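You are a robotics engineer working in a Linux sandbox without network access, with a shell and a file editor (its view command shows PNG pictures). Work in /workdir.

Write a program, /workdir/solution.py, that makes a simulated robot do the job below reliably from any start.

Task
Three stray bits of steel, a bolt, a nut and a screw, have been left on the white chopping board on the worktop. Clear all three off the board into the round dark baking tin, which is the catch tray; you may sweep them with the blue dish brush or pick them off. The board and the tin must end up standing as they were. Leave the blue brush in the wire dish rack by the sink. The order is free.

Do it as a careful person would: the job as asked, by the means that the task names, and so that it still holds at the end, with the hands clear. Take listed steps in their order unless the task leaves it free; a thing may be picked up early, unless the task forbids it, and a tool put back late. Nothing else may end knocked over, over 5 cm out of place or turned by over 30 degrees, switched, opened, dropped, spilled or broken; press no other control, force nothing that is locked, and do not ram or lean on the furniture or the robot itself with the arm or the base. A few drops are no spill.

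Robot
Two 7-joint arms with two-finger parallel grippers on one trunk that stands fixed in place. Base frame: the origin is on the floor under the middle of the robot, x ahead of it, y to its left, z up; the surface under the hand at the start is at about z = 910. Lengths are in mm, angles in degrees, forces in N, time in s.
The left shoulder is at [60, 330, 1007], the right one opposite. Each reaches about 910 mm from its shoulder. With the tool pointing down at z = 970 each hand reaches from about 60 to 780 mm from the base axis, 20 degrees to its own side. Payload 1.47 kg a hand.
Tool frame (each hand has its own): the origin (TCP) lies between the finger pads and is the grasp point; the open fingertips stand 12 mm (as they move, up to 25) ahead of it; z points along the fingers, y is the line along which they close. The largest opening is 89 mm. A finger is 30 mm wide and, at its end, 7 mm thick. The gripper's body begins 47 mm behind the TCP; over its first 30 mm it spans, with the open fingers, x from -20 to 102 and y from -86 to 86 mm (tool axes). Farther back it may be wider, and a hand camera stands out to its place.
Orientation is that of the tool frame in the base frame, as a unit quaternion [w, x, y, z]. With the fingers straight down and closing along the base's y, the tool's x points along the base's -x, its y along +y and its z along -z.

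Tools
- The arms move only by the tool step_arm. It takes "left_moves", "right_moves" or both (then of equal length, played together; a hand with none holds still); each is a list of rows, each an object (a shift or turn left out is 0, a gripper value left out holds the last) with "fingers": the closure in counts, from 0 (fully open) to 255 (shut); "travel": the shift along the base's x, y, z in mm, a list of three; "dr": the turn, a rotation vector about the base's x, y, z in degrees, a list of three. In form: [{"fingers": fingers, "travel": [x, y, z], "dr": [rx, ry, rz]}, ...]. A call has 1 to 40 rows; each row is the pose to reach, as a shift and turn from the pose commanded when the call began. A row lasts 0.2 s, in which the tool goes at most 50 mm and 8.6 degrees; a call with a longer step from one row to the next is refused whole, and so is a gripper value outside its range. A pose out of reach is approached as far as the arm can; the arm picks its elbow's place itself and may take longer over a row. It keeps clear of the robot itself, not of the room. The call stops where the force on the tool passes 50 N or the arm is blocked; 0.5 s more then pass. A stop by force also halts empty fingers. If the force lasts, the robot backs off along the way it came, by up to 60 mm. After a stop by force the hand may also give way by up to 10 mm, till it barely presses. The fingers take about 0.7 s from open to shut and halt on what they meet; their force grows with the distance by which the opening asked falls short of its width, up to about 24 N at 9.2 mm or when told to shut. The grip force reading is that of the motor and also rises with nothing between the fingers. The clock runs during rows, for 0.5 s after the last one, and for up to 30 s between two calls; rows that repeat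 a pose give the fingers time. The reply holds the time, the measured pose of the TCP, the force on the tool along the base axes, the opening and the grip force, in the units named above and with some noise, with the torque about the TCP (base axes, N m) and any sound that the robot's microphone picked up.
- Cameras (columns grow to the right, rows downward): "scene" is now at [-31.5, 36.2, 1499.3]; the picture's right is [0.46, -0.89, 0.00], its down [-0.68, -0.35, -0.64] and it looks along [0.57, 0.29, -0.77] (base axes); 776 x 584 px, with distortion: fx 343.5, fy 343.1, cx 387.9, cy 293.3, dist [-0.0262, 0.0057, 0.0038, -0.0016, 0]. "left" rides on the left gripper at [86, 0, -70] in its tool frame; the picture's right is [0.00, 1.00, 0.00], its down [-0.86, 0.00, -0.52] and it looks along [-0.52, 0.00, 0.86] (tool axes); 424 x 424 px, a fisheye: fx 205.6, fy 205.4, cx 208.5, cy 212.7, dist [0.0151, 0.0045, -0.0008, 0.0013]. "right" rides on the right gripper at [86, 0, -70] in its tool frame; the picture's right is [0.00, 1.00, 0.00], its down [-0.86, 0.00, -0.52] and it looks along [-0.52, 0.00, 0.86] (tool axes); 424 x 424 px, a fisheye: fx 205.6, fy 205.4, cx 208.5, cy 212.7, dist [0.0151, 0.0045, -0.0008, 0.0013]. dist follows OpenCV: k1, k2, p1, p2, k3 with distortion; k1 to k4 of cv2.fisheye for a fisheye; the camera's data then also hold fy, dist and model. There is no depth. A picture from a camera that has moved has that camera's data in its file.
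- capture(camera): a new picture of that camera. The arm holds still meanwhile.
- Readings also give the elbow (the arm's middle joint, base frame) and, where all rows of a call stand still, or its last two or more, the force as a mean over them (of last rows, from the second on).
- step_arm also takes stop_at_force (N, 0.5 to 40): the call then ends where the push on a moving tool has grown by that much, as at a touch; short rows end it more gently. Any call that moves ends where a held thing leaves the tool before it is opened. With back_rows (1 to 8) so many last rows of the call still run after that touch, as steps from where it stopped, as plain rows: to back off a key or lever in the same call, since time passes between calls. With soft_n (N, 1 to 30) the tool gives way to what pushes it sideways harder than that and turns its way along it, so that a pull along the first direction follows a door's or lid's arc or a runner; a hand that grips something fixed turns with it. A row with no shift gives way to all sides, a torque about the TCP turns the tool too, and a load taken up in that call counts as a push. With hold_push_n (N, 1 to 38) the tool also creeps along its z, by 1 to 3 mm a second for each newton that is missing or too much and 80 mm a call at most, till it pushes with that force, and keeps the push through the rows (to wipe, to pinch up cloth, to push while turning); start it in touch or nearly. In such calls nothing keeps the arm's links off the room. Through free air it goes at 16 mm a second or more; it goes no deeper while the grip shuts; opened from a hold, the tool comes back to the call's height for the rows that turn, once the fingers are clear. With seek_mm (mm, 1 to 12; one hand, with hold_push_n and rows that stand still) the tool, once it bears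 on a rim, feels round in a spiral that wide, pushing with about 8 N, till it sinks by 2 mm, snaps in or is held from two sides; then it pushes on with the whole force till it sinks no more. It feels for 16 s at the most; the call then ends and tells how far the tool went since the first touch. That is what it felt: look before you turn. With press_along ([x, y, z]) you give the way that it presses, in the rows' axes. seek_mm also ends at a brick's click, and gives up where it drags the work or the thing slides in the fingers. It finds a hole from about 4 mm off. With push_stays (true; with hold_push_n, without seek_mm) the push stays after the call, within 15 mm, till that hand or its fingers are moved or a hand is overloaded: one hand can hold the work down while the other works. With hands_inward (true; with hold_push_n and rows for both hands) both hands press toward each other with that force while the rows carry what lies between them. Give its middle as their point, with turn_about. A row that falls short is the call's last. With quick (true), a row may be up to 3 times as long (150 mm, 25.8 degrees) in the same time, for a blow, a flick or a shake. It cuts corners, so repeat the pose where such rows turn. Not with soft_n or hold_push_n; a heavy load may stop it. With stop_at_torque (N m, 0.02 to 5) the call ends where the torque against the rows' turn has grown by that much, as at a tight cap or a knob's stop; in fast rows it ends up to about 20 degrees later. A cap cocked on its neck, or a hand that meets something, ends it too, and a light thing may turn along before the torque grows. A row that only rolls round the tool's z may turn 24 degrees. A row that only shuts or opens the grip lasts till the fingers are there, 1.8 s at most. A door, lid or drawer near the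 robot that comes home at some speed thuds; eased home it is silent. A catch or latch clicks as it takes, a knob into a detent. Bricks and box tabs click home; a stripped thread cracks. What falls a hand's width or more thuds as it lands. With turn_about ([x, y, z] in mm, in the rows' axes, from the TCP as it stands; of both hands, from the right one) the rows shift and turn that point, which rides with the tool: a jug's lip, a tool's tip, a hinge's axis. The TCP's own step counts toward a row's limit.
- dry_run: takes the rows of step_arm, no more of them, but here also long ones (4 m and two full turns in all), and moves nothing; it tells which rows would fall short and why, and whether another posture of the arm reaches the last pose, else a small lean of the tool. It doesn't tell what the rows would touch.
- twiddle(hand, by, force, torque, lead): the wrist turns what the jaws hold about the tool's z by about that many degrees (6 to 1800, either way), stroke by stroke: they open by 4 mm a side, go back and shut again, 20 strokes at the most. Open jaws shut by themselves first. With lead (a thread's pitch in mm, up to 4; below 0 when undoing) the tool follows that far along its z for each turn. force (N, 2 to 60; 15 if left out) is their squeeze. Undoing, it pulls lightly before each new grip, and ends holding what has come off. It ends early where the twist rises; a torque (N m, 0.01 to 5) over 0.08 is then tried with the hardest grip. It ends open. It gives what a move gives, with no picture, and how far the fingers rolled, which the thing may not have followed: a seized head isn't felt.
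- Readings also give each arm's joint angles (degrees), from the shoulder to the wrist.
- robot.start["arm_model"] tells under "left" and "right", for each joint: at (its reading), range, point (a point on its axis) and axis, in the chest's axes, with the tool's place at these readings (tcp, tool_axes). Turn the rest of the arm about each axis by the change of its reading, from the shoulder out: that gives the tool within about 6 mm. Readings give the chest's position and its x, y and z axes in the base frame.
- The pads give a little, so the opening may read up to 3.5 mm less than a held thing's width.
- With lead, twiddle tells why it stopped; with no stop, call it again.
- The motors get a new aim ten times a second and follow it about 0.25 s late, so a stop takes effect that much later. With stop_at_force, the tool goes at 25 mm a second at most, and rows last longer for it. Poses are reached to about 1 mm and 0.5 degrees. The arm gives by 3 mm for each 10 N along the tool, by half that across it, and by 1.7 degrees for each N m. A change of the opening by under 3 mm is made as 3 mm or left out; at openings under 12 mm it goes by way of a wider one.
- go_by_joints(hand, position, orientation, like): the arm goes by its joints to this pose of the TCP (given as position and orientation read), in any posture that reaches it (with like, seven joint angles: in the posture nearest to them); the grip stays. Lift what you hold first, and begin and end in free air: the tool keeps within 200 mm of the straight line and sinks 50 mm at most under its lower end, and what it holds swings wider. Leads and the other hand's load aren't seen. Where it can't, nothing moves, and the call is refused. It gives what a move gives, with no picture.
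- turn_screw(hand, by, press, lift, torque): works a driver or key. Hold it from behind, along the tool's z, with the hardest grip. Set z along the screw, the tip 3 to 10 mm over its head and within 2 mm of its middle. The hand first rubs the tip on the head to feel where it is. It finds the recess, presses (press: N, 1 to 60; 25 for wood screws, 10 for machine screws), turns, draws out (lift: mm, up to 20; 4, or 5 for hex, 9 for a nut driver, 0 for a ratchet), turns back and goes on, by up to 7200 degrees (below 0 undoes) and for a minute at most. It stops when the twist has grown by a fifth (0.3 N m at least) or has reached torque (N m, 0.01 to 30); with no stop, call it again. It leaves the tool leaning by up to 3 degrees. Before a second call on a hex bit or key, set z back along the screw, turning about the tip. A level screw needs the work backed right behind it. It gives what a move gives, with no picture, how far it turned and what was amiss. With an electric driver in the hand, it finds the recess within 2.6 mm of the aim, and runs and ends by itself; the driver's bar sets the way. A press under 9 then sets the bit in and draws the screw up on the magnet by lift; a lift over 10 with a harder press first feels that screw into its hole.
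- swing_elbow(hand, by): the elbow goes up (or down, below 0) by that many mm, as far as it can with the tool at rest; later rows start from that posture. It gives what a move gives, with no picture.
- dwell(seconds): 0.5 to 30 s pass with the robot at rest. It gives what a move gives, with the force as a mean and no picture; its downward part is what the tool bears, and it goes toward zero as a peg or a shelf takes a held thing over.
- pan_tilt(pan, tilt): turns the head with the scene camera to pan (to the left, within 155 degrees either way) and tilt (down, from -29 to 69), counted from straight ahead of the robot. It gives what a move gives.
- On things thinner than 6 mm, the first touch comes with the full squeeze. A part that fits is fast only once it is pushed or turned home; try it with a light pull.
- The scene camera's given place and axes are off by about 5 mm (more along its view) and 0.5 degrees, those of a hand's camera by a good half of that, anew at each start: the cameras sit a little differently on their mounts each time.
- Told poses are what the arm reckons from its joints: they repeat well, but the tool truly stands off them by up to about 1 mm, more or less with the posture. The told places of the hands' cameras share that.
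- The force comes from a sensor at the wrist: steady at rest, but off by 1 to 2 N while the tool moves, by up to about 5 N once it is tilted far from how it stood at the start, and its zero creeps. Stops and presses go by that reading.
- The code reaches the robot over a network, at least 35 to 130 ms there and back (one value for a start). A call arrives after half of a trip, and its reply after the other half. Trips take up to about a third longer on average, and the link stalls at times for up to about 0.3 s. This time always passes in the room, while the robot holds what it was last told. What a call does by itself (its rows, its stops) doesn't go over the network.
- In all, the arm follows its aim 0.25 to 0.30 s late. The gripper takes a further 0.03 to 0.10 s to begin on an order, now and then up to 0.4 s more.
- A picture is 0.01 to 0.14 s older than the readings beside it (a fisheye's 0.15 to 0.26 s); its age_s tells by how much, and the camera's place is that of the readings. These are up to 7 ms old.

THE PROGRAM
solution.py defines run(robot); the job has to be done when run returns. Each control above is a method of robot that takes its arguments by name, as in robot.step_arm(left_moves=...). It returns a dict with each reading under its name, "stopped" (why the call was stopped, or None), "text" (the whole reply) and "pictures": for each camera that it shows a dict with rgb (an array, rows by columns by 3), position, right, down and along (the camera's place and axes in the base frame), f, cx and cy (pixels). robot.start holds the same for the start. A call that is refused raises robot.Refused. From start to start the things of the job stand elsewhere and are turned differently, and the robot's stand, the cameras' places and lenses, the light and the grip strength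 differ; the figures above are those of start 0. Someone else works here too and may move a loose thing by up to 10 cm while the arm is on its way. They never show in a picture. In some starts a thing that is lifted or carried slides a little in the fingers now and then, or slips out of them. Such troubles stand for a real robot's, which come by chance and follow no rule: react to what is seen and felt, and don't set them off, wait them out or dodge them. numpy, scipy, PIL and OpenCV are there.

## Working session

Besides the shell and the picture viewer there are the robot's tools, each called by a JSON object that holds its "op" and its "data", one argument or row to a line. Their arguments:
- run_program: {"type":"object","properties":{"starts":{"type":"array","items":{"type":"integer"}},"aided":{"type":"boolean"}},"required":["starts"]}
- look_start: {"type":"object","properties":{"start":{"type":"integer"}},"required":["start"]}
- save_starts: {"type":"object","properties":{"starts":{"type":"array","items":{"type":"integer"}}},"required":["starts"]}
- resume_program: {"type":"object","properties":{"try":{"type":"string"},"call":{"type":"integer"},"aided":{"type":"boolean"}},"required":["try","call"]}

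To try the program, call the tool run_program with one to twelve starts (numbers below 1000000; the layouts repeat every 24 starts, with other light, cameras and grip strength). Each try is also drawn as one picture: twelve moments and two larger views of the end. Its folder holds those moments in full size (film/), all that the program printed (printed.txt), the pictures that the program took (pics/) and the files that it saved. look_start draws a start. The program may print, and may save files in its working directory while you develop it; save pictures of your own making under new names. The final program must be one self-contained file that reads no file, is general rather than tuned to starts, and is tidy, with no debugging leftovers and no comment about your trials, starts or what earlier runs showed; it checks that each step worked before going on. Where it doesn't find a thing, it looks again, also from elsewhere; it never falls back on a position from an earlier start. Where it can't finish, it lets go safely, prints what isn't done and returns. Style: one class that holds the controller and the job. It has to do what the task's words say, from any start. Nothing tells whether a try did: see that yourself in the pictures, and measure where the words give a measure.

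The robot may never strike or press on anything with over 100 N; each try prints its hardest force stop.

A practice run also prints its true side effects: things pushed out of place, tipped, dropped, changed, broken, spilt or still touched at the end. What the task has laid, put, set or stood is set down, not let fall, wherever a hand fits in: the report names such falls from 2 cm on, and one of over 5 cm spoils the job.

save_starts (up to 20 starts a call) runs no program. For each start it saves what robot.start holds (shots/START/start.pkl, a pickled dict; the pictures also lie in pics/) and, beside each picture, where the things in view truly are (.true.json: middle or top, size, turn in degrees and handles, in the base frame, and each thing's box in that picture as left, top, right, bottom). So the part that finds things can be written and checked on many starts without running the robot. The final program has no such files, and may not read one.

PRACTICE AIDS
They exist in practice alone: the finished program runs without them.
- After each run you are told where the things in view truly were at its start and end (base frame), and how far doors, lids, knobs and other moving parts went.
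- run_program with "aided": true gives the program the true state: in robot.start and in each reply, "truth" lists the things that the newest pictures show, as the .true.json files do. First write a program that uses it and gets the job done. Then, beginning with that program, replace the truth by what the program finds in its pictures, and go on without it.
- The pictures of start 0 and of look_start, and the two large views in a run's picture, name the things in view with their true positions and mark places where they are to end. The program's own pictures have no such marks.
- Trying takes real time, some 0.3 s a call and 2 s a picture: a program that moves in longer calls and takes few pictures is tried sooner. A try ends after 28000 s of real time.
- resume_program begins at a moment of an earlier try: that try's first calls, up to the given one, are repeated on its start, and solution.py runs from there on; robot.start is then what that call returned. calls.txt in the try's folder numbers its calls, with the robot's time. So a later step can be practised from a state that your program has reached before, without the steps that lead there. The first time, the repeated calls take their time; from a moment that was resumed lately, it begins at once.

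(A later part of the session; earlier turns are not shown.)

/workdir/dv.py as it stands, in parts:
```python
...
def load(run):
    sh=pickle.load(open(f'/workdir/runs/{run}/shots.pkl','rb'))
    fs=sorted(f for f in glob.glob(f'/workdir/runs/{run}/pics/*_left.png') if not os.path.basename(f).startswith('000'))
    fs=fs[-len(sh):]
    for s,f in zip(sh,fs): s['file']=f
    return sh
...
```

View /workdir/runs/018_start101/film.png

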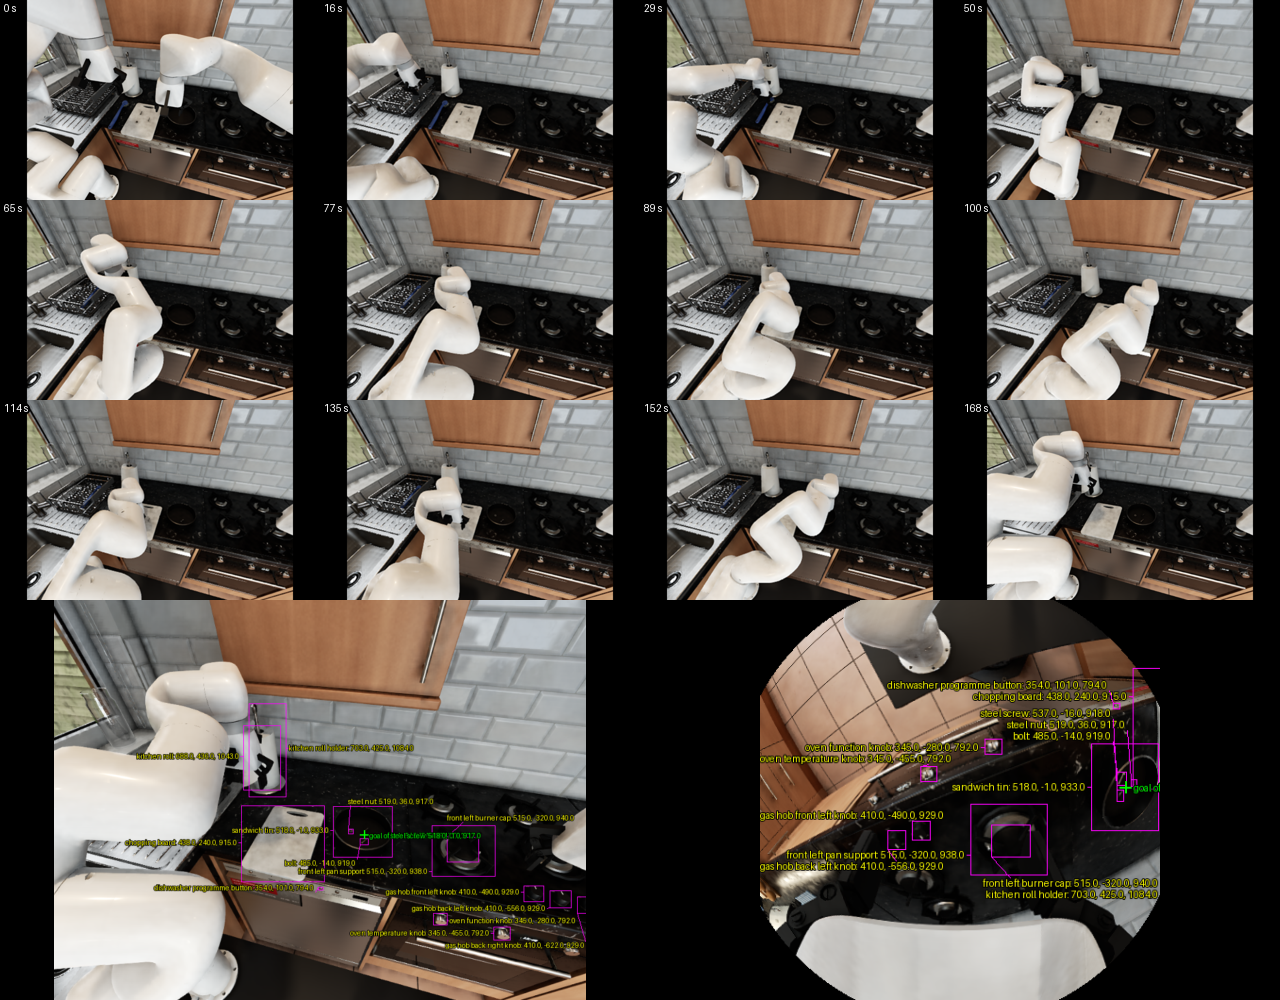

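```bash
cd /workdir && for r in runs/01[68]_*; do echo -n "${r:5} "; grep -m1 -E "^  [0-9.]+ l n" $r/log.txt | sed 's/F \[.*J/J/' | cut -c1-100; done; echo; grep -E "^  [0-9.]+ l n" runs/018_start101/log.txt | sed 's/F \[.*J/J/' | awk 'NR%5==1' | cut -c1-90; python3 - <<'E'
import pickle,glob
for d in sorted(glob.glob('shots/*'),key=lambda s:int(s.split('/')[1])):
    s=pickle.load(open(d+'/start.pkl','rb')); print(d[6:],s['left_position'],[round(a) for a in s['left_joint angles']],s['left_orientation'],'R',s['right_position'])
E
```

```text
016_start48   6.4 l n13 [469.9, 609.9, 1150.0] J [-52  -5  15  96   6  77  52] Ez 1303  
016_start50   6.5 l n13 [470.5, 610.0, 1150.0] J [-44  -5   7  96   5  77  53] Ez 1303  
016_start61   6.4 l n13 [470.2, 610.3, 1150.6] J [-51  -5  14  96   6  78  52] Ez 1303  
016_start73   6.8 l n13 [469.8, 609.9, 1149.8] J [-46  -5   9  96   5  77  53] Ez 1303  
016_start75   6.2 l n13 [470.1, 610.1, 1150.0] J [-51  -5  14  96   5  77  52] Ez 1303  
016_start76   6.3 l n13 [470.5, 610.0, 1150.7] J [-53  -5  16  96   6  77  52] Ez 1303  
016_start77   6.5 l n13 [470.3, 609.9, 1149.7] J [-59  -5  21  96   6  77  52] Ez 1303  
016_start78   11.1 l n36 [469.8, 610.4, 1149.7] J [-12  -5 -23  96   2  77  55] Ez 1303  
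016_start79   6.7 l n13 [470.0, 610.2, 1150.0] J [-54  -5  17  96   5  77  52] Ez 1303  
016_start80   6.5 l n13 [469.8, 610.4, 1150.7] J [-39  -5   3  96   4  77  53] Ez 1303  
018_start100   6.4 l n13 [470.0, 610.2, 1150.3] J [-45  -5   8  96   5  77  53] Ez 1303  
018_start101   11.3 l n36 [470.1, 610.5, 1149.9] J [ 24  -9 -54  96  -5  77  60] Ez 1301  
018_start102   6.7 l n13 [470.9, 610.0, 1149.3] J [-42  -5   5  96   4  77  53] Ez 1303  
018_start103   6.5 l n13 [470.1, 610.4, 1150.8] J [-45  -5   8  96   5  77  53] Ez 1303  
018_start104   6.8 l n13 [469.6, 610.1, 1150.5] J [-53  -5  16  96   6  77  52] Ez 1303  
018_start72   6.5 l n13 [470.2, 610.1, 1150.7] J [-53  -5  16  96   6  77  52] Ez 1303  
018_start74   6.4 l n13 [470.3, 610.1, 1151.1] J [-52  -5  15  96   6  77  52] Ez 1303  
018_start83   6.6 l n13 [469.9, 610.5, 1149.3] J [-29  -5  -7  96   3  77  54] Ez 1303  
018_start96   6.9 l n13 [469.5, 610.6, 1150.0] J [-52  -5  14  96   6  77  52] Ez 1303  
018_start97   6.9 l n13 [470.2, 610.4, 1150.1] J [-54  -5  17  96   6  77  52] Ez 1303  
018_start98   6.3 l n13 [470.3, 609.4, 1150.3] J [-59  -6  22  96   6  77  52] Ez 1303  
018_start99   11.0 l n36 [469.5, 610.6, 1150.5] J [ -5  -6 -29  96   0  77  56] Ez 1303  

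  11.3 l n36 [470.1, 610.5, 1149.9] J [ 24  -9 -54  96  -5  77  60] Ez 1301  
  22.7 l n12 [419.6, 424.9, 1149.2] J [ 42 -26 -40 104 -17  96   2] Ez 1287  
  31.4 l n4 [502.7, 396.2, 956.1] J [ 50  -6 -56 122  -6  61  -6] Ez 1301  
  42.7 l n3 [462.7, 467.9, 1104.7] J [ 42 -17 -51 105 -13  87  -7] Ez 1297  
  53.9 l n1 [543.3, 692.3, 967.3] J [  3  40 -59  80  34  79 -56] Ez 1214  
  66.1 l n4 [419.9, 191.0, 1150.2] J [ 101   68 -138  109   54  111   56] Ez 1153  
  77.5 l n4 [424.9, 242.8, 1004.1] J [ 111   54 -121  127   44   89  -26] Ez 1202  
  89.2 l n11 [476.9, 269.4, 945.4] J [  99   47 -107  126   46   77  -28] Ez 1217 stopped 
  99.2 l n10 [484.5, -13.3, 939.3] J [100  50 -85  98  50  81 -28] Ez 1192 stopped in row 
  107.0 l n4 [320.1, 239.7, 1004.3] J [ 130   66 -136  142   39   95  -24] Ez 1160  
  117.5 l n2 [401.0, 269.3, 946.7] J [ 119   50 -121  139   42   77  -36] Ez 1218  
  127.0 l n10 [521.1, 34.2, 939.5] J [ 92  46 -81  98  46  78 -33] Ez 1206 stopped in row 
  134.6 l n4 [319.6, 240.3, 1005.0] J [ 133   64 -137  142   38   94  -23] Ez 1170  
  145.3 l n2 [437.1, 200.8, 946.6] J [ 114   49 -111  130   46   77  -16] Ez 1215  
  154.8 l n1 [536.5, -15.7, 939.4] J [ 86  49 -75  86  48  81 -27] Ez 1188  
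  164.5 l n4 [319.8, 239.5, 1005.5] J [ 134   63 -138  142   37   93  -22] Ez 1173  
0 [378.9, 438.7, 1251.3] [-57, -19, 27, 85, 9, 112, 152] [0.0, -0.001, 1.0, -0.001] R [316.9, 50.3, 1146.1]
1 [330.7, 386.9, 1275.4] [-68, -31, 29, 85, 17, 121, 146] [0.001, 0.001, 1.0, 0.0] R [319.1, 26.2, 1200.7]
2 [302.1, 389.7, 1268.1] [-66, -35, 24, 91, 16, 121, 142] [0.0, 0.0, 1.0, -0.001] R [319.7, 19.6, 1234.7]
3 [358.8, 481.8, 1167.6] [-53, -26, 18, 107, 8, 98, 144] [0.0, 0.0, 1.0, 0.0] R [320.0, -10.8, 1202.8]
4 [260.1, 382.8, 1216.0] [-61, -47, 18, 108, 15, 116, 138] [0.0, 0.0, 1.0, -0.001] R [315.8, 54.0, 1146.4]
5 [272.6, 281.4, 1227.7] [73, -48, -23, 104, -19, 120, -133] [0.0, 0.0, 1.0, 0.0] R [316.9, 53.5, 1146.3]
6 [318.7, 475.3, 1210.2] [-56, -29, 16, 102, 8, 106, 140] [0.0, 0.0, 1.0, 0.0] R [391.6, 12.8, 1146.2]
7 [351.3, 427.9, 1228.2] [-54, -27, 22, 96, 10, 109, 149] [0.0, 0.0, 1.0, -0.001] R [319.5, 22.8, 1146.2]
8 [305.1, 391.7, 1196.0] [-49, -40, 18, 110, 12, 108, 149] [0.0, 0.0, 1.0, 0.0] R [318.2, 35.8, 1146.4]
9 [414.7, 454.5, 1194.2] [-86, -26, 46, 94, 19, 104, 142] [0.0, 0.001, 1.0, -0.001] R [318.8, 33.6, 1146.3]
10 [268.1, 285.2, 1249.7] [96, -52, -25, 97, -26, 130, -118] [0.0, -0.001, 1.0, 0.001] R [317.9, 41.4, 1146.0]
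11 [361.1, 427.6, 1225.5] [-63, -27, 28, 95, 13, 109, 146] [0.0, 0.0, 1.0, 0.0] R [316.7, 51.3, 1145.9]
12 [291.5, 419.2, 1176.2] [-58, -43, 19, 115, 13, 106, 139] [0.0, 0.0, 1.0, 0.0] R [319.6, 19.6, 1197.6]
13 [316.7, 337.4, 1192.3] [72, -52, -31, 108, -27, 117, -141] [0.0, 0.0, 1.0, 0.0] R [317.5, 42.7, 1146.4]
```

```bash
cd /workdir && (python3 -m pyflakes core.py 2>&1 | head -3); grep -n "\.score" core.py | cut -c1-120; echo; grep -n -E "print|open\(|pickle|truth|debug|trial|start [0-9]" core.py; echo; python3 - <<'E'
import re
s=open('/workdir/core.py').read()
for n in re.findall(r'def (\w+)',s)+re.findall(r'\b([A-Z][A-Z_]{2,})\b',s):
    if len(re.findall(r'\b'+n+r'\b',s))<2: print('unused',n)
E
grep -n "#" core.py | grep -v -- "-----" | cut -c1-135; tail -32 core.py
```

```text
python3.13: No module named pyflakes
387:                bit.score, bit.floor = float(smooth[box][patch].sum()), floor
390:        return sorted(found, key=lambda bit: -bit.score)
547:                                     if bit.score > 40 for _ in range(2 if bit.length > 40 else 1)]
556:        return [bit for bit in bits if bit.score > least_score and self.missed(bit) < 4]
561:                  if other.score > 0.3 * bit.score and np.linalg.norm(other.centre - bit.centre) > 8]
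594:                       - min(bit.score, 40)), bits
598:        return (max(likely, key=lambda bit: bit.score / (1 + self.missed(bit))), bits) if likely else None
608:                if np.linalg.norm(other.centre - bit.centre) < 8 and other.score > 0.4 * bit.score]

580:            footprint = self.FINGER_HALF_WIDTH, opening / 2 + self.FINGER_THICKNESS
581:            clearance = sum(self.beyond_edge(points, place, angle, footprint).min(initial=margin)
766:                    print("Not done:", complaint)
768:                print(f"Not done: {complaint} ({error})")

unused __init__
unused MORPH_ELLIPSE
unused TCP
unused INTER_LINEAR
unused BORDER_CONSTANT
unused MORPH_OPEN
unused MORPH_GRADIENT
17:    # The arm and its hand.
19:    ARM_REACH = 632.0           # shoulder to wrist, a little short of stretched
26:    # Heights and sizes of the things.
32:    RACK_LANE = -58.0           # across the rack: the lane between its side and its plate prongs
35:    TIN_SLOTS = ((-22, -32), (-22, 32), (20, 0))    # outward and across, from the tin's middle
37:    # The hand stays low under the wall cupboard, and rises only in front of it or over the rack.
50:        self.taken_places = []      # of the bits seen in the tin, from its middle
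51:        self.misses = []            # where a bit seemed to lie and none was gripped
52:        self.lost_at = []           # where a bit left the fingers
277:        # In the tool's axes: where each ray enters and leaves the slab that the fingers stand in.
406:        # The near end may overhang the worktop, and its edge would then show against the bright floor.
412:            # The worktop, also through the hanging hole, is left out by its outline at both heights.
443:        bare &= (left < 0) | (left < 170) & (ahead < 40)                # clear of the rack and the kitchen roll
444:        bare &= grid[..., 1] > self.tin.centre[1] - self.TIN_RADIUS     # and of the hob
485:            slope = span[2] / np.linalg.norm(span[:2])      # a small one is only its raised head
            if self.lies_in_rack(brush):
                return True
            if self.cramped(brush):
                self.draw_brush_out(brush)
            elif self.pick_brush(brush):
                self.lay_in_rack()
        return False

    # ---------------------------------------------------------------- the job

    def attempt(self, task):
        """Runs one part of the job; however that ends, the hand is free afterward."""
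        try:
            return task()
        finally:
            if self.gripping:
                self.put_back()

    def run(self):
        for task, complaint in ((self.park_right_arm, "the right arm has not made room"),
                                (self.put_brush_away, "the brush is not in the rack"),
                                (self.clear_board, "not all three bits are in the tin"),
                                (self.park_left_arm, "the left hand is not drawn back")):
            try:
                if not self.attempt(task):
                    print("Not done:", complaint)
            except (LookupError, self.robot.Refused) as error:
                print(f"Not done: {complaint} ({error})")


def run(robot):
    BoardClearer(robot).run()
```

```bash
cd /workdir && cp core.py solution.py && md5sum solution.py
```

```text
ffe22c0a6a72394bf445ff085aeb3383  solution.py
```

{"op": "run_program", "data": {
  "starts": [14,15,16,17,18,19,20,21,22,23],
  "aided": false
}}

```text
start 14: the program ran to its end; ended at 161 s after 110 calls; force stops 0; side effects: none; picture: runs/019_start14/film.png
truly, at the start (base frame, mm): bolt middle [561.0, 270.0, 926.0], turned -90.0 degrees; sandwich tin middle [528.0, -4.0, 933.0], turned -16.0 degrees; steel nut middle [481.0, 270.0, 924.0], turned -90.0 degrees; dish brush middle [495.0, 469.0, 930.0], turned 3.0 degrees; dish rack top [490.0, 680.0, 941.0], turned 0.0 degrees; dishwasher start button middle [304.0, 45.0, 794.0], slid to -0.0 (shut 0.0, open 3.0); dishwasher programme button middle [304.0, 101.0, 794.0], slid to -0.0 (shut 0.0, open 3.0); chopping board middle [521.0, 240.0, 915.0], turned 0.0 degrees; dishwasher power button middle [304.0, 356.0, 794.0], slid to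 -0.0 (shut 0.0, open 3.0); dish rack middle [481.0, 744.0, 973.0], turned 0.0 degrees
truly, at the end (base frame, mm): bolt middle [494.0, -25.0, 919.0], turned -126.0 degrees; sandwich tin middle [528.0, -4.0, 933.0], turned -16.0 degrees; steel nut middle [527.0, 33.0, 917.0], turned -117.0 degrees; steel screw middle [548.0, -21.0, 918.0], turned -126.0 degrees; dish brush middle [481.0, 688.0, 960.0], turned 0.0 degrees; chopping board middle [521.0, 240.0, 915.0], turned 0.0 degrees; gas hob front left knob middle [360.0, -490.0, 929.0], turned to 0.0 degrees (shut 0.0, open 160.0); front left burner cap middle [465.0, -320.0, 940.0], turned -90.0 degrees; front left pan support middle [465.0, -320.0, 938.0], turned -90.0 degrees; gas hob back left knob middle [360.0, -556.0, 929.0], turned to 0.0 degrees (shut 0.0, open 160.0); gas hob back right knob middle [360.0, -622.0, 929.0], turned to 0.0 degrees (shut 0.0, open 160.0); oven function knob middle [295.0, -280.0, 792.0], turned to 0.0 degrees (shut 0.0, open 180.0); oven temperature knob middle [295.0, -455.0, 792.0], turned to 0.0 degrees (shut 0.0, open 260.0); kitchen roll middle [771.0, 436.0, 1043.0], turned -90.0 degrees; gas hob front right knob middle [360.0, -688.0, 929.0], turned to 0.0 degrees (shut 0.0, open 160.0); front right burner cap middle [520.0, -610.0, 940.0], turned -90.0 degrees
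truly, parts that move: dishwasher start button slides from 0 (shut) to 3 (open) mm: -0 at the start, -0 to -0 on the way, -0 at the end; dishwasher programme button slides from 0 (shut) to 3 (open) mm: -0 at the start, -0 to -0 on the way, -0 at the end; dishwasher power button slides from 0 (shut) to 3 (open) mm: -0 at the start, -0 to -0 on the way, -0 at the end; gas hob front left knob turns from 0 (shut) to 160 (open) degrees: 0 at the start, 0 to 0 on the way, 0 at the end; gas hob back left knob turns from 0 (shut) to 160 (open) degrees: 0 at the start, 0 to 0 on the way, 0 at the end; gas hob back right knob turns from 0 (shut) to 160 (open) degrees: 0 at the start, 0 to 0 on the way, 0 at the end; oven function knob turns from 0 (shut) to 180 (open) degrees: 0 at the start, 0 to 0 on the way, 0 at the end; oven temperature knob turns from 0 (shut) to 260 (open) degrees: 0 at the start, 0 to 0 on the way, 0 at the end

start 15: the program ran to its end; ended at 147 s after 104 calls; force stops 0; side effects: dish brush tipped; picture: runs/019_start15/film.png
truly, at the start (base frame, mm): bolt middle [628.0, 320.0, 926.0], turned -90.0 degrees; sandwich tin middle [487.0, 28.0, 933.0], turned 152.0 degrees; steel nut middle [548.0, 320.0, 924.0], turned -90.0 degrees; steel screw middle [588.0, 250.0, 925.0], turned -90.0 degrees; dish brush middle [628.0, 486.0, 930.0], turned 16.0 degrees; dish rack top [590.0, 730.0, 941.0], turned 0.0 degrees; chopping board middle [588.0, 290.0, 915.0], turned 0.0 degrees; dishwasher power button middle [404.0, 406.0, 794.0], slid to -0.0 (shut 0.0, open 3.0); dishwasher start button middle [404.0, 95.0, 794.0], slid to -0.0 (shut 0.0, open 3.0); dishwasher programme button middle [404.0, 151.0, 794.0], slid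 to -0.0 (shut 0.0, open 3.0); dish rack middle [581.0, 794.0, 973.0], turned 0.0 degrees
truly, at the end (base frame, mm): bolt middle [457.0, 11.0, 919.0], turned -125.0 degrees; sandwich tin middle [487.0, 28.0, 933.0], turned 153.0 degrees; steel nut middle [487.0, 65.0, 917.0], turned -124.0 degrees; steel screw middle [505.0, 13.0, 918.0], turned -125.0 degrees; dish brush middle [581.0, 788.0, 957.0], turned 0.0 degrees; chopping board middle [588.0, 290.0, 915.0], turned 0.0 degrees; gas hob front left knob middle [460.0, -440.0, 929.0], turned to 0.0 degrees (shut 0.0, open 160.0); gas hob back left knob middle [460.0, -506.0, 929.0], turned to 0.0 degrees (shut 0.0, open 160.0); dishwasher power button middle [404.0, 406.0, 794.0], slid to -0.0 (shut 0.0, open 3.0); gas hob back right knob middle [460.0, -572.0, 929.0], turned to 0.0 degrees (shut 0.0, open 160.0); front left burner cap middle [565.0, -270.0, 940.0], turned -90.0 degrees; front left pan support middle [565.0, -270.0, 938.0], turned -90.0 degrees; dishwasher programme button middle [404.0, 151.0, 794.0], slid to -0.0 (shut 0.0, open 3.0); oven temperature knob middle [395.0, -405.0, 792.0], turned to 0.0 degrees (shut 0.0, open 260.0); oven function knob middle [395.0, -230.0, 792.0], turned to 0.0 degrees (shut 0.0, open 180.0); dishwasher start button middle [404.0, 95.0, 794.0], slid to -0.0 (shut 0.0, open 3.0)
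truly, parts that move: dishwasher power button slides from 0 (shut) to 3 (open) mm: -0 at the start, -0 to -0 on the way, -0 at the end; dishwasher start button slides from 0 (shut) to 3 (open) mm: -0 at the start, -0 to -0 on the way, -0 at the end; dishwasher programme button slides from 0 (shut) to 3 (open) mm: -0 at the start, -0 to -0 on the way, -0 at the end; gas hob front left knob turns from 0 (shut) to 160 (open) degrees: 0 at the start, 0 to 0 on the way, 0 at the end; gas hob back left knob turns from 0 (shut) to 160 (open) degrees: 0 at the start, 0 to 0 on the way, 0 at the end; gas hob back right knob turns from 0 (shut) to 160 (open) degrees: 0 at the start, 0 to 0 on the way, 0 at the end; oven temperature knob turns from 0 (shut) to 260 (open) degrees: 0 at the start, 0 to 0 on the way, 0 at the end; gas hob front right knob turns from 0 (shut) to 160 (open) degrees: 0 at the start, 0 to 0 on the way, 0 at the end

start 16: the program ran to its end; ended at 165 s after 104 calls; force stops 0; side effects: none; picture: runs/019_start16/film.png
truly, at the start (base frame, mm): bolt middle [545.0, 270.0, 926.0], turned -90.0 degrees; sandwich tin middle [616.0, -24.0, 933.0], turned -177.0 degrees; steel nut middle [465.0, 270.0, 924.0], turned -90.0 degrees; steel screw middle [505.0, 200.0, 925.0], turned -90.0 degrees; dish brush middle [505.0, 420.0, 930.0], turned 0.0 degrees; chopping board middle [505.0, 240.0, 915.0], turned 0.0 degrees; dishwasher start button middle [404.0, 45.0, 794.0], slid to -0.0 (shut 0.0, open 3.0); dishwasher programme button middle [404.0, 101.0, 794.0], slid to -0.0 (shut 0.0, open 3.0)
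truly, at the end (base frame, mm): bolt middle [584.0, -43.0, 919.0], turned -122.0 degrees; sandwich tin middle [616.0, -24.0, 933.0], turned -177.0 degrees; steel nut middle [612.0, 13.0, 917.0], turned -112.0 degrees; steel screw middle [633.0, -39.0, 918.0], turned -123.0 degrees; dish brush middle [588.0, 687.0, 960.0], turned 1.0 degrees; chopping board middle [505.0, 240.0, 915.0], turned 0.0 degrees; gas hob front left knob middle [460.0, -490.0, 929.0], turned to 0.0 degrees (shut 0.0, open 160.0); dishwasher power button middle [404.0, 356.0, 794.0], slid to -0.0 (shut 0.0, open 3.0); kitchen roll middle [755.0, 436.0, 1043.0], turned -90.0 degrees; gas hob back left knob middle [460.0, -556.0, 929.0], turned to 0.0 degrees (shut 0.0, open 160.0); front left burner cap middle [565.0, -320.0, 940.0], turned -90.0 degrees; front left pan support middle [565.0, -320.0, 938.0], turned -90.0 degrees; kitchen roll holder middle [770.0, 425.0, 1084.0], turned -90.0 degrees; gas hob back right knob middle [460.0, -622.0, 929.0], turned to 0.0 degrees (shut 0.0, open 160.0); dishwasher programme button middle [404.0, 101.0, 794.0], slid to -0.0 (shut 0.0, open 3.0); oven function knob middle [395.0, -280.0, 792.0], turned to 0.0 degrees (shut 0.0, open 180.0)
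truly, parts that move: dishwasher start button slides from 0 (shut) to 3 (open) mm: -0 at the start, -0 to -0 on the way, -0 at the end; dishwasher programme button slides from 0 (shut) to 3 (open) mm: -0 at the start, -0 to -0 on the way, -0 at the end; gas hob front left knob turns from 0 (shut) to 160 (open) degrees: 0 at the start, 0 to 0 on the way, 0 at the end; gas hob back left knob turns from 0 (shut) to 160 (open) degrees: 0 at the start, 0 to 0 on the way, 0 at the end; gas hob back right knob turns from 0 (shut) to 160 (open) degrees: 0 at the start, 0 to 0 on the way, 0 at the end; oven function knob turns from 0 (shut) to 180 (open) degrees: 0 at the start, 0 to 0 on the way, 0 at the end; oven temperature knob turns from 0 (shut) to 260 (open) degrees: 0 at the start, 0 to 0 on the way, 0 at the end; tap lever turns from 0 (shut) to 60 (open) degrees: -0 at the start, -0 to -0 on the way, -0 at the end

start 17: the program ran to its end; ended at 182 s after 126 calls; force stops 0; side effects: none; picture: runs/019_start17/film.png
truly, at the start (base frame, mm): bolt middle [550.0, 200.0, 926.0], turned -90.0 degrees; sandwich tin middle [490.0, -60.0, 933.0], turned -90.0 degrees; steel nut middle [470.0, 200.0, 924.0], turned -90.0 degrees; dish brush middle [488.0, 434.0, 930.0], turned -3.0 degrees; chopping board middle [510.0, 170.0, 915.0], turned 0.0 degrees
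truly, at the end (base frame, mm): bolt middle [453.0, -66.0, 919.0], turned -132.0 degrees; sandwich tin middle [490.0, -60.0, 933.0], turned -90.0 degrees; steel nut middle [491.0, -20.0, 917.0], turned -111.0 degrees; steel screw middle [501.0, -74.0, 918.0], turned -132.0 degrees; chopping board middle [510.0, 170.0, 915.0], turned 0.0 degrees; gas hob front left knob middle [410.0, -490.0, 929.0], turned to 0.0 degrees (shut 0.0, open 160.0); front left burner cap middle [515.0, -320.0, 940.0], turned -90.0 degrees; dishwasher power button middle [354.0, 356.0, 794.0], slid to -0.0 (shut 0.0, open 3.0); front left pan support middle [515.0, -320.0, 938.0], turned -90.0 degrees; kitchen roll middle [760.0, 366.0, 1043.0], turned -90.0 degrees; gas hob back left knob middle [410.0, -556.0, 929.0], turned to 0.0 degrees (shut 0.0, open 160.0); gas hob back right knob middle [410.0, -622.0, 929.0], turned to 0.0 degrees (shut 0.0, open 160.0); kitchen roll holder middle [775.0, 355.0, 1084.0], turned -90.0 degrees; oven function knob middle [345.0, -280.0, 792.0], turned to 0.0 degrees (shut 0.0, open 180.0); oven temperature knob middle [345.0, -455.0, 792.0], turned to 0.0 degrees (shut 0.0, open 260.0)
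truly, parts that move: gas hob front left knob turns from 0 (shut) to 160 (open) degrees: 0 at the start, 0 to 0 on the way, 0 at the end; gas hob back left knob turns from 0 (shut) to 160 (open) degrees: 0 at the start, 0 to 0 on the way, 0 at the end; gas hob back right knob turns from 0 (shut) to 160 (open) degrees: 0 at the start, 0 to 0 on the way, 0 at the end; oven function knob turns from 0 (shut) to 180 (open) degrees: 0 at the start, 0 to 0 on the way, 0 at the end; oven temperature knob turns from 0 (shut) to 260 (open) degrees: 0 at the start, 0 to 0 on the way, 0 at the end; tap lever turns from 0 (shut) to 60 (open) degrees: -0 at the start, -0 to -0 on the way, -0 at the end; tap spout turns from 0 (shut) to 100 (open) degrees: 0 at the start, 0 to 0 on the way, 0 at the end; third second corner socket switch turns from -7 (shut) to 7 (open) degrees: 7 at the start, 7 to 7 on the way, 7 at the end

start 18: the program ran to its end; ended at 154 s after 104 calls; force stops 0; side effects: none; picture: runs/019_start18/film.png
truly, at the start (base frame, mm): bolt middle [495.0, 320.0, 926.0], turned -90.0 degrees; sandwich tin middle [555.0, -5.0, 933.0], turned 108.0 degrees; steel nut middle [415.0, 320.0, 924.0], turned -90.0 degrees; steel screw middle [455.0, 250.0, 925.0], turned -90.0 degrees; dish brush middle [475.0, 508.0, 930.0], turned 174.0 degrees; dish rack top [540.0, 730.0, 941.0], turned 0.0 degrees; chopping board middle [455.0, 290.0, 915.0], turned 0.0 degrees; dishwasher start button middle [354.0, 95.0, 794.0], slid to -0.0 (shut 0.0, open 3.0); dishwasher programme button middle [354.0, 151.0, 794.0], slid to -0.0 (shut 0.0, open 3.0); front left burner cap middle [515.0, -270.0, 940.0], turned -90.0 degrees; front left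 pan support middle [515.0, -270.0, 938.0], turned -90.0 degrees; oven function knob middle [345.0, -230.0, 792.0], turned to 0.0 degrees (shut 0.0, open 180.0)
truly, at the end (base frame, mm): bolt middle [517.0, -16.0, 919.0], turned -124.0 degrees; sandwich tin middle [555.0, -5.0, 933.0], turned 108.0 degrees; steel nut middle [553.0, 37.0, 917.0], turned -122.0 degrees; steel screw middle [573.0, -16.0, 918.0], turned -124.0 degrees; dish brush middle [550.0, 737.0, 961.0], turned -180.0 degrees; chopping board middle [455.0, 290.0, 915.0], turned 0.0 degrees; gas hob front left knob middle [410.0, -440.0, 929.0], turned to 0.0 degrees (shut 0.0, open 160.0); gas hob back left knob middle [410.0, -506.0, 929.0], turned to 0.0 degrees (shut 0.0, open 160.0); front left burner cap middle [515.0, -270.0, 940.0], turned -90.0 degrees; front left pan support middle [515.0, -270.0, 938.0], turned -90.0 degrees; gas hob back right knob middle [410.0, -572.0, 929.0], turned to 0.0 degrees (shut 0.0, open 160.0); kitchen roll middle [705.0, 486.0, 1043.0], turned -90.0 degrees; oven temperature knob middle [345.0, -405.0, 792.0], turned to 0.0 degrees (shut 0.0, open 260.0); dishwasher power button middle [354.0, 406.0, 794.0], slid to -0.0 (shut 0.0, open 3.0); oven function knob middle [345.0, -230.0, 792.0], turned to 0.0 degrees (shut 0.0, open 180.0); kitchen roll holder middle [720.0, 475.0, 1084.0], turned -90.0 degrees
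truly, parts that move: dishwasher start button slides from 0 (shut) to 3 (open) mm: -0 at the start, -0 to -0 on the way, -0 at the end; dishwasher programme button slides from 0 (shut) to 3 (open) mm: -0 at the start, -0 to -0 on the way, -0 at the end; oven function knob turns from 0 (shut) to 180 (open) degrees: 0 at the start, 0 to 0 on the way, 0 at the end; gas hob front left knob turns from 0 (shut) to 160 (open) degrees: 0 at the start, 0 to 0 on the way, 0 at the end; gas hob back left knob turns from 0 (shut) to 160 (open) degrees: 0 at the start, 0 to 0 on the way, 0 at the end; gas hob back right knob turns from 0 (shut) to 160 (open) degrees: 0 at the start, 0 to 0 on the way, 0 at the end; oven temperature knob turns from 0 (shut) to 260 (open) degrees: 0 at the start, 0 to 0 on the way, 0 at the end; gas hob front right knob turns from 0 (shut) to 160 (open) degrees: 0 at the start, 0 to 0 on the way, 0 at the end

start 19: the program ran to its end; ended at 148 s after 106 calls; force stops 0; side effects: none; picture: runs/019_start19/film.png
truly, at the start (base frame, mm): bolt middle [525.0, 270.0, 926.0], turned -90.0 degrees; sandwich tin middle [519.0, 19.0, 933.0], turned -10.0 degrees; steel nut middle [445.0, 270.0, 924.0], turned -90.0 degrees; steel screw middle [485.0, 200.0, 925.0], turned -90.0 degrees; dish brush middle [485.0, 420.0, 929.0], turned 0.0 degrees; dish rack top [590.0, 680.0, 941.0], turned 0.0 degrees; chopping board middle [485.0, 240.0, 915.0], turned 0.0 degrees; dishwasher start button middle [404.0, 45.0, 794.0], slid to -0.0 (shut 0.0, open 3.0); dishwasher programme button middle [404.0, 101.0, 794.0], slid to -0.0 (shut 0.0, open 3.0); kitchen roll middle [735.0, 436.0, 1043.0], turned -90.0 degrees
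truly, at the end (base frame, mm): bolt middle [479.0, 12.0, 919.0], turned -123.0 degrees; sandwich tin middle [519.0, 19.0, 933.0], turned -10.0 degrees; steel nut middle [517.0, 61.0, 917.0], turned -97.0 degrees; steel screw middle [537.0, 6.0, 918.0], turned -124.0 degrees; dish brush middle [578.0, 693.0, 960.0], turned 0.0 degrees; chopping board middle [485.0, 240.0, 915.0], turned 0.0 degrees; gas hob front left knob middle [460.0, -490.0, 929.0], turned to 0.0 degrees (shut 0.0, open 160.0); gas hob back left knob middle [460.0, -556.0, 929.0], turned to 0.0 degrees (shut 0.0, open 160.0); front left burner cap middle [565.0, -320.0, 940.0], turned -90.0 degrees; kitchen roll middle [735.0, 436.0, 1043.0], turned -90.0 degrees; front left pan support middle [565.0, -320.0, 938.0], turned -90.0 degrees; oven function knob middle [395.0, -280.0, 792.0], turned to 0.0 degrees (shut 0.0, open 180.0); oven temperature knob middle [395.0, -455.0, 792.0], turned to 0.0 degrees (shut 0.0, open 260.0); gas hob back right knob middle [460.0, -622.0, 929.0], turned to 0.0 degrees (shut 0.0, open 160.0); kitchen roll holder middle [750.0, 425.0, 1084.0], turned -90.0 degrees; dishwasher programme button middle [404.0, 101.0, 794.0], slid to -0.0 (shut 0.0, open 3.0)
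truly, parts that move: dishwasher start button slides from 0 (shut) to 3 (open) mm: -0 at the start, -0 to -0 on the way, -0 at the end; dishwasher programme button slides from 0 (shut) to 3 (open) mm: -0 at the start, -0 to -0 on the way, -0 at the end; gas hob front left knob turns from 0 (shut) to 160 (open) degrees: 0 at the start, 0 to 0 on the way, 0 at the end; gas hob back left knob turns from 0 (shut) to 160 (open) degrees: 0 at the start, 0 to 0 on the way, 0 at the end; oven function knob turns from 0 (shut) to 180 (open) degrees: 0 at the start, 0 to 0 on the way, 0 at the end; oven temperature knob turns from 0 (shut) to 260 (open) degrees: 0 at the start, 0 to 0 on the way, 0 at the end; gas hob back right knob turns from 0 (shut) to 160 (open) degrees: 0 at the start, 0 to 0 on the way, 0 at the end; gas hob front right knob turns from 0 (shut) to 160 (open) degrees: 0 at the start, 0 to 0 on the way, 0 at the end

start 20: the program ran to its end; ended at 344 s after 216 calls; force stops 0; side effects: dish brush tipped; roll holder roll was pushed out of place; picture: runs/019_start20/film.png
truly, at the start (base frame, mm): bolt middle [528.0, 270.0, 926.0], turned -90.0 degrees; sandwich tin middle [505.0, -67.0, 933.0], turned 16.0 degrees; steel nut middle [448.0, 270.0, 924.0], turned -90.0 degrees; steel screw middle [488.0, 200.0, 925.0], turned -90.0 degrees; dish brush middle [488.0, 420.0, 930.0], turned 0.0 degrees; dish rack top [590.0, 680.0, 941.0], turned 0.0 degrees; chopping board middle [488.0, 240.0, 915.0], turned 0.0 degrees; dishwasher start button middle [404.0, 45.0, 794.0], slid to -0.0 (shut 0.0, open 3.0); dishwasher programme button middle [404.0, 101.0, 794.0], slid to -0.0 (shut 0.0, open 3.0)
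truly, at the end (base frame, mm): bolt middle [475.0, -73.0, 919.0], turned -131.0 degrees; sandwich tin middle [505.0, -67.0, 933.0], turned 16.0 degrees; steel nut middle [526.0, -78.0, 921.0], turned 139.0 degrees; steel screw middle [518.0, -30.0, 918.0], turned -131.0 degrees; dish brush middle [601.0, 689.0, 953.0], turned -2.0 degrees; chopping board middle [488.0, 240.0, 915.0], turned 0.0 degrees; gas hob front left knob middle [460.0, -490.0, 929.0], turned to 0.0 degrees (shut 0.0, open 160.0); gas hob back left knob middle [460.0, -556.0, 929.0], turned to 0.0 degrees (shut 0.0, open 160.0); front left burner cap middle [565.0, -320.0, 940.0], turned -90.0 degrees; dishwasher power button middle [404.0, 356.0, 794.0], slid to -0.0 (shut 0.0, open 3.0); front left pan support middle [565.0, -320.0, 938.0], turned -90.0 degrees; oven function knob middle [395.0, -280.0, 792.0], turned to 0.0 degrees (shut 0.0, open 180.0); oven temperature knob middle [395.0, -455.0, 792.0], turned to 0.0 degrees (shut 0.0, open 260.0); gas hob back right knob middle [460.0, -622.0, 929.0], turned to 0.0 degrees (shut 0.0, open 160.0); kitchen roll middle [799.0, 468.0, 1045.0], turned 129.0 degrees; dishwasher programme button middle [404.0, 101.0, 794.0], slid to -0.0 (shut 0.0, open 3.0)
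truly, parts that move: dishwasher start button slides from 0 (shut) to 3 (open) mm: -0 at the start, -0 to -0 on the way, -0 at the end; dishwasher programme button slides from 0 (shut) to 3 (open) mm: -0 at the start, -0 to -0 on the way, -0 at the end; gas hob front left knob turns from 0 (shut) to 160 (open) degrees: 0 at the start, 0 to 0 on the way, 0 at the end; gas hob back left knob turns from 0 (shut) to 160 (open) degrees: 0 at the start, 0 to 0 on the way, 0 at the end; oven function knob turns from 0 (shut) to 180 (open) degrees: 0 at the start, 0 to 0 on the way, 0 at the end; oven temperature knob turns from 0 (shut) to 260 (open) degrees: 0 at the start, 0 to 0 on the way, 0 at the end; gas hob back right knob turns from 0 (shut) to 160 (open) degrees: 0 at the start, 0 to 0 on the way, 0 at the end; gas hob front right knob turns from 0 (shut) to 160 (open) degrees: 0 at the start, 0 to 0 on the way, 0 at the end

start 21: the program ran to its end; ended at 166 s after 104 calls; force stops 0; side effects: none; picture: runs/019_start21/film.png
truly, at the start (base frame, mm): bolt middle [626.0, 270.0, 926.0], turned -90.0 degrees; sandwich tin middle [594.0, -59.0, 933.0], turned -156.0 degrees; steel nut middle [546.0, 270.0, 924.0], turned -90.0 degrees; steel screw middle [586.0, 200.0, 925.0], turned -90.0 degrees; dish brush middle [580.0, 434.0, 930.0], turned 179.0 degrees; dish rack top [540.0, 680.0, 941.0], turned 0.0 degrees; dishwasher start button middle [354.0, 45.0, 794.0], slid to -0.0 (shut 0.0, open 3.0); dishwasher programme button middle [354.0, 101.0, 794.0], slid to -0.0 (shut 0.0, open 3.0); chopping board middle [586.0, 240.0, 915.0], turned 0.0 degrees; dishwasher power button middle [354.0, 356.0, 794.0], slid to -0.0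 (shut 0.0, open 3.0)
truly, at the end (base frame, mm): bolt middle [559.0, -72.0, 919.0], turned -126.0 degrees; sandwich tin middle [594.0, -59.0, 933.0], turned -156.0 degrees; steel nut middle [608.0, -73.0, 917.0], turned -116.0 degrees; steel screw middle [595.0, -23.0, 918.0], turned -126.0 degrees; dish brush middle [552.0, 688.0, 961.0], turned 180.0 degrees; gas hob front left knob middle [410.0, -490.0, 929.0], turned to 0.0 degrees (shut 0.0, open 160.0); chopping board middle [586.0, 240.0, 915.0], turned 0.0 degrees; front left burner cap middle [515.0, -320.0, 940.0], turned -90.0 degrees; front left pan support middle [515.0, -320.0, 938.0], turned -90.0 degrees; gas hob back left knob middle [410.0, -556.0, 929.0], turned to 0.0 degrees (shut 0.0, open 160.0); dishwasher power button middle [354.0, 356.0, 794.0], slid to -0.0 (shut 0.0, open 3.0); oven function knob middle [345.0, -280.0, 792.0], turned to 0.0 degrees (shut 0.0, open 180.0); oven temperature knob middle [345.0, -455.0, 792.0], turned to 0.0 degrees (shut 0.0, open 260.0); dishwasher programme button middle [354.0, 101.0, 794.0], slid to -0.0 (shut 0.0, open 3.0); front right burner cap middle [570.0, -610.0, 940.0], turned -90.0 degrees; front right pan support middle [570.0, -610.0, 938.0], turned -90.0 degrees
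truly, parts that move: dishwasher start button slides from 0 (shut) to 3 (open) mm: -0 at the start, -0 to -0 on the way, -0 at the end; dishwasher programme button slides from 0 (shut) to 3 (open) mm: -0 at the start, -0 to -0 on the way, -0 at the end; dishwasher power button slides from 0 (shut) to 3 (open) mm: -0 at the start, -0 to -0 on the way, -0 at the end; gas hob front left knob turns from 0 (shut) to 160 (open) degrees: 0 at the start, 0 to 0 on the way, 0 at the end; gas hob back left knob turns from 0 (shut) to 160 (open) degrees: 0 at the start, 0 to 0 on the way, 0 at the end; oven function knob turns from 0 (shut) to 180 (open) degrees: 0 at the start, 0 to 0 on the way, 0 at the end; gas hob back right knob turns from 0 (shut) to 160 (open) degrees: 0 at the start, 0 to 0 on the way, 0 at the end; oven temperature knob turns from 0 (shut) to 260 (open) degrees: 0 at the start, 0 to 0 on the way, 0 at the end

start 22: the program ran to its end; ended at 151 s after 104 calls; force stops 0; side effects: none; picture: runs/019_start22/film.png
truly, at the start (base frame, mm): bolt middle [489.0, 270.0, 926.0], turned -90.0 degrees; sandwich tin middle [478.0, -41.0, 933.0], turned -73.0 degrees; steel nut middle [409.0, 270.0, 924.0], turned -90.0 degrees; dish brush middle [471.0, 459.0, 930.0], turned -2.0 degrees; dish rack top [540.0, 680.0, 941.0], turned 0.0 degrees; chopping board middle [449.0, 240.0, 915.0], turned 0.0 degrees; kitchen roll middle [699.0, 436.0, 1043.0], turned -90.0 degrees
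truly, at the end (base frame, mm): bolt middle [437.0, -53.0, 919.0], turned -132.0 degrees; sandwich tin middle [478.0, -41.0, 933.0], turned -73.0 degrees; steel nut middle [493.0, -51.0, 917.0], turned -111.0 degrees; steel screw middle [486.0, -1.0, 918.0], turned -131.0 degrees; dish brush middle [504.0, 688.0, 960.0], turned 0.0 degrees; chopping board middle [449.0, 240.0, 915.0], turned 0.0 degrees; kitchen roll middle [699.0, 436.0, 1043.0], turned -90.0 degrees; gas hob front left knob middle [410.0, -490.0, 929.0], turned to 0.0 degrees (shut 0.0, open 160.0); front left burner cap middle [515.0, -320.0, 940.0], turned -90.0 degrees; kitchen roll holder middle [714.0, 425.0, 1084.0], turned -90.0 degrees; front left pan support middle [515.0, -320.0, 938.0], turned -90.0 degrees; gas hob back left knob middle [410.0, -556.0, 929.0], turned to 0.0 degrees (shut 0.0, open 160.0); gas hob back right knob middle [410.0, -622.0, 929.0], turned to 0.0 degrees (shut 0.0, open 160.0); oven function knob middle [345.0, -280.0, 792.0], turned to 0.0 degrees (shut 0.0, open 180.0); oven temperature knob middle [345.0, -455.0, 792.0], turned to 0.0 degrees (shut 0.0, open 260.0)
truly, parts that move: gas hob front left knob turns from 0 (shut) to 160 (open) degrees: 0 at the start, 0 to 0 on the way, 0 at the end; gas hob back left knob turns from 0 (shut) to 160 (open) degrees: 0 at the start, 0 to 0 on the way, 0 at the end; gas hob back right knob turns from 0 (shut) to 160 (open) degrees: 0 at the start, 0 to 0 on the way, 0 at the end; oven function knob turns from 0 (shut) to 180 (open) degrees: 0 at the start, 0 to 0 on the way, 0 at the end; oven temperature knob turns from 0 (shut) to 260 (open) degrees: 0 at the start, 0 to 0 on the way, 0 at the end; tap lever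 turns from 0 (shut) to 60 (open) degrees: -0 at the start, -0 to -0 on the way, -0 at the end; tap spout turns from 0 (shut) to 100 (open) degrees: 0 at the start, 0 to 0 on the way, 0 at the end; third second corner socket switch turns from -7 (shut) to 7 (open) degrees: 7 at the start, 7 to 7 on the way, 7 at the end

start 23: the program ran to its end; ended at 158 s after 110 calls; force stops 0; side effects: none; picture: runs/019_start23/film.png
truly, at the start (base frame, mm): bolt middle [449.0, 270.0, 926.0], turned -90.0 degrees; sandwich tin middle [392.0, -50.0, 933.0], turned 179.0 degrees; steel nut middle [369.0, 270.0, 924.0], turned -90.0 degrees; steel screw middle [409.0, 200.0, 925.0], turned -90.0 degrees; dish brush middle [390.0, 415.0, 930.0], turned -167.0 degrees; dish rack top [490.0, 680.0, 941.0], turned 0.0 degrees; chopping board middle [409.0, 240.0, 915.0], turned 0.0 degrees; kitchen roll middle [659.0, 436.0, 1043.0], turned -90.0 degrees; dish rack middle [481.0, 744.0, 973.0], turned 0.0 degrees; dishwasher start button middle [304.0, 45.0, 794.0], slid to -0.0 (shut 0.0, open 3.0); dishwasher programme button middle [304.0, 101.0, 794.0], slid to -0.0 (shut 0.0, open 3.0); kitchen roll holder middle [674.0, 425.0, 1084.0], turned -90.0 degrees; dishwasher power button middle [304.0, 356.0, 794.0], slid to -0.0 (shut 0.0, open 3.0); front left burner cap middle [465.0, -320.0, 940.0], turned -90.0 degrees; tap lever middle [305.0, 900.0, 992.0], turned to -0.0 degrees (shut 0.0, open 60.0); front left pan support middle [465.0, -320.0, 938.0], turned -90.0 degrees
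truly, at the end (base frame, mm): bolt middle [353.0, -57.0, 919.0], turned -140.0 degrees; sandwich tin middle [392.0, -50.0, 933.0], turned 179.0 degrees; steel nut middle [402.0, -13.0, 917.0], turned -113.0 degrees; steel screw middle [409.0, -69.0, 918.0], turned -139.0 degrees; dish brush middle [519.0, 674.0, 961.0], turned -170.0 degrees; chopping board middle [409.0, 240.0, 915.0], turned 0.0 degrees; gas hob front left knob middle [360.0, -490.0, 929.0], turned to 0.0 degrees (shut 0.0, open 160.0); front left burner cap middle [465.0, -320.0, 940.0], turned -90.0 degrees; front left pan support middle [465.0, -320.0, 938.0], turned -90.0 degrees; kitchen roll middle [659.0, 436.0, 1043.0], turned -90.0 degrees; gas hob back left knob middle [360.0, -556.0, 929.0], turned to 0.0 degrees (shut 0.0, open 160.0); kitchen roll holder middle [674.0, 425.0, 1084.0], turned -90.0 degrees; gas hob back right knob middle [360.0, -622.0, 929.0], turned to 0.0 degrees (shut 0.0, open 160.0); oven function knob middle [295.0, -280.0, 792.0], turned to 0.0 degrees (shut 0.0, open 180.0); oven temperature knob middle [295.0, -455.0, 792.0], turned to 0.0 degrees (shut 0.0, open 260.0); dishwasher power button middle [304.0, 356.0, 794.0], slid to -0.0 (shut 0.0, open 3.0)
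truly, parts that move: dishwasher start button slides from 0 (shut) to 3 (open) mm: -0 at the start, -0 to -0 on the way, -0 at the end; dishwasher programme button slides from 0 (shut) to 3 (open) mm: -0 at the start, -0 to -0 on the way, -0 at the end; dishwasher power button slides from 0 (shut) to 3 (open) mm: -0 at the start, -0 to -0 on the way, -0 at the end; tap lever turns from 0 (shut) to 60 (open) degrees: -0 at the start, -0 to -0 on the way, -0 at the end; gas hob front left knob turns from 0 (shut) to 160 (open) degrees: 0 at the start, 0 to 0 on the way, 0 at the end; gas hob back left knob turns from 0 (shut) to 160 (open) degrees: 0 at the start, 0 to 0 on the way, 0 at the end; gas hob back right knob turns from 0 (shut) to 160 (open) degrees: 0 at the start, 0 to 0 on the way, 0 at the end; oven function knob turns from 0 (shut) to 180 (open) degrees: 0 at the start, 0 to 0 on the way, 0 at the end
```

```bash
cd /workdir && md5sum solution.py core.py && for s in 14 15 16 17 18 19 20 21 22 23; do echo "$s: printed=[$(cat runs/019_start$s/printed.txt)]"; done; ls runs/019_start20/pics | grep png | tr '\n' ' '; echo; sed -n 15,30p runs/019_start15/calls.txt | tr '\n' ';'
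```

```text
ffe22c0a6a72394bf445ff085aeb3383  solution.py
ffe22c0a6a72394bf445ff085aeb3383  core.py
14: printed=[]
15: printed=[]
16: printed=[]
17: printed=[]
18: printed=[]
19: printed=[]
20: printed=[]
21: printed=[]
22: printed=[]
23: printed=[]
000_left.png 000_right.png 000_scene.png 004_left.png 006_left.png 008_left.png 011_left.png 017_left.png 019_left.png 035_left.png 037_left.png 040_left.png 042_left.png 048_left.png 051_left.png 056_left.png 058_left.png 060_left.png 063_left.png 069_left.png 072_left.png 091_left.png 093_left.png 095_left.png 097_left.png 100_left.png 102_left.png 104_left.png 125_left.png 127_left.png 129_left.png 132_left.png 134_left.png 149_left.png 151_left.png 154_left.png 156_left.png 158_left.png 163_left.png 166_left.png 168_left.png 176_left.png 178_left.png 184_left.png 186_left.png 189_left.png 191_left.png 202_left.png 204_left.png 206_left.png 208_left.png 216_left.png 222_left.png 225_left.png 227_left.png 229_left.png 237_left.png 243_left.png 245_left.png 247_left.png 
15 21.8 s step_arm;16 21.9 s capture;17 23.3 s step_arm;18 26.0 s step_arm;19 29.8 s step_arm;20 31.2 s step_arm;21 32.6 s step_arm;22 33.6 s step_arm;23 35.0 s step_arm;24 37.0 s step_arm;25 37.8 s step_arm;26 38.8 s step_arm;27 39.6 s step_arm;28 42.6 s step_arm;29 42.7 s capture;30 44.3 s step_arm;
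```

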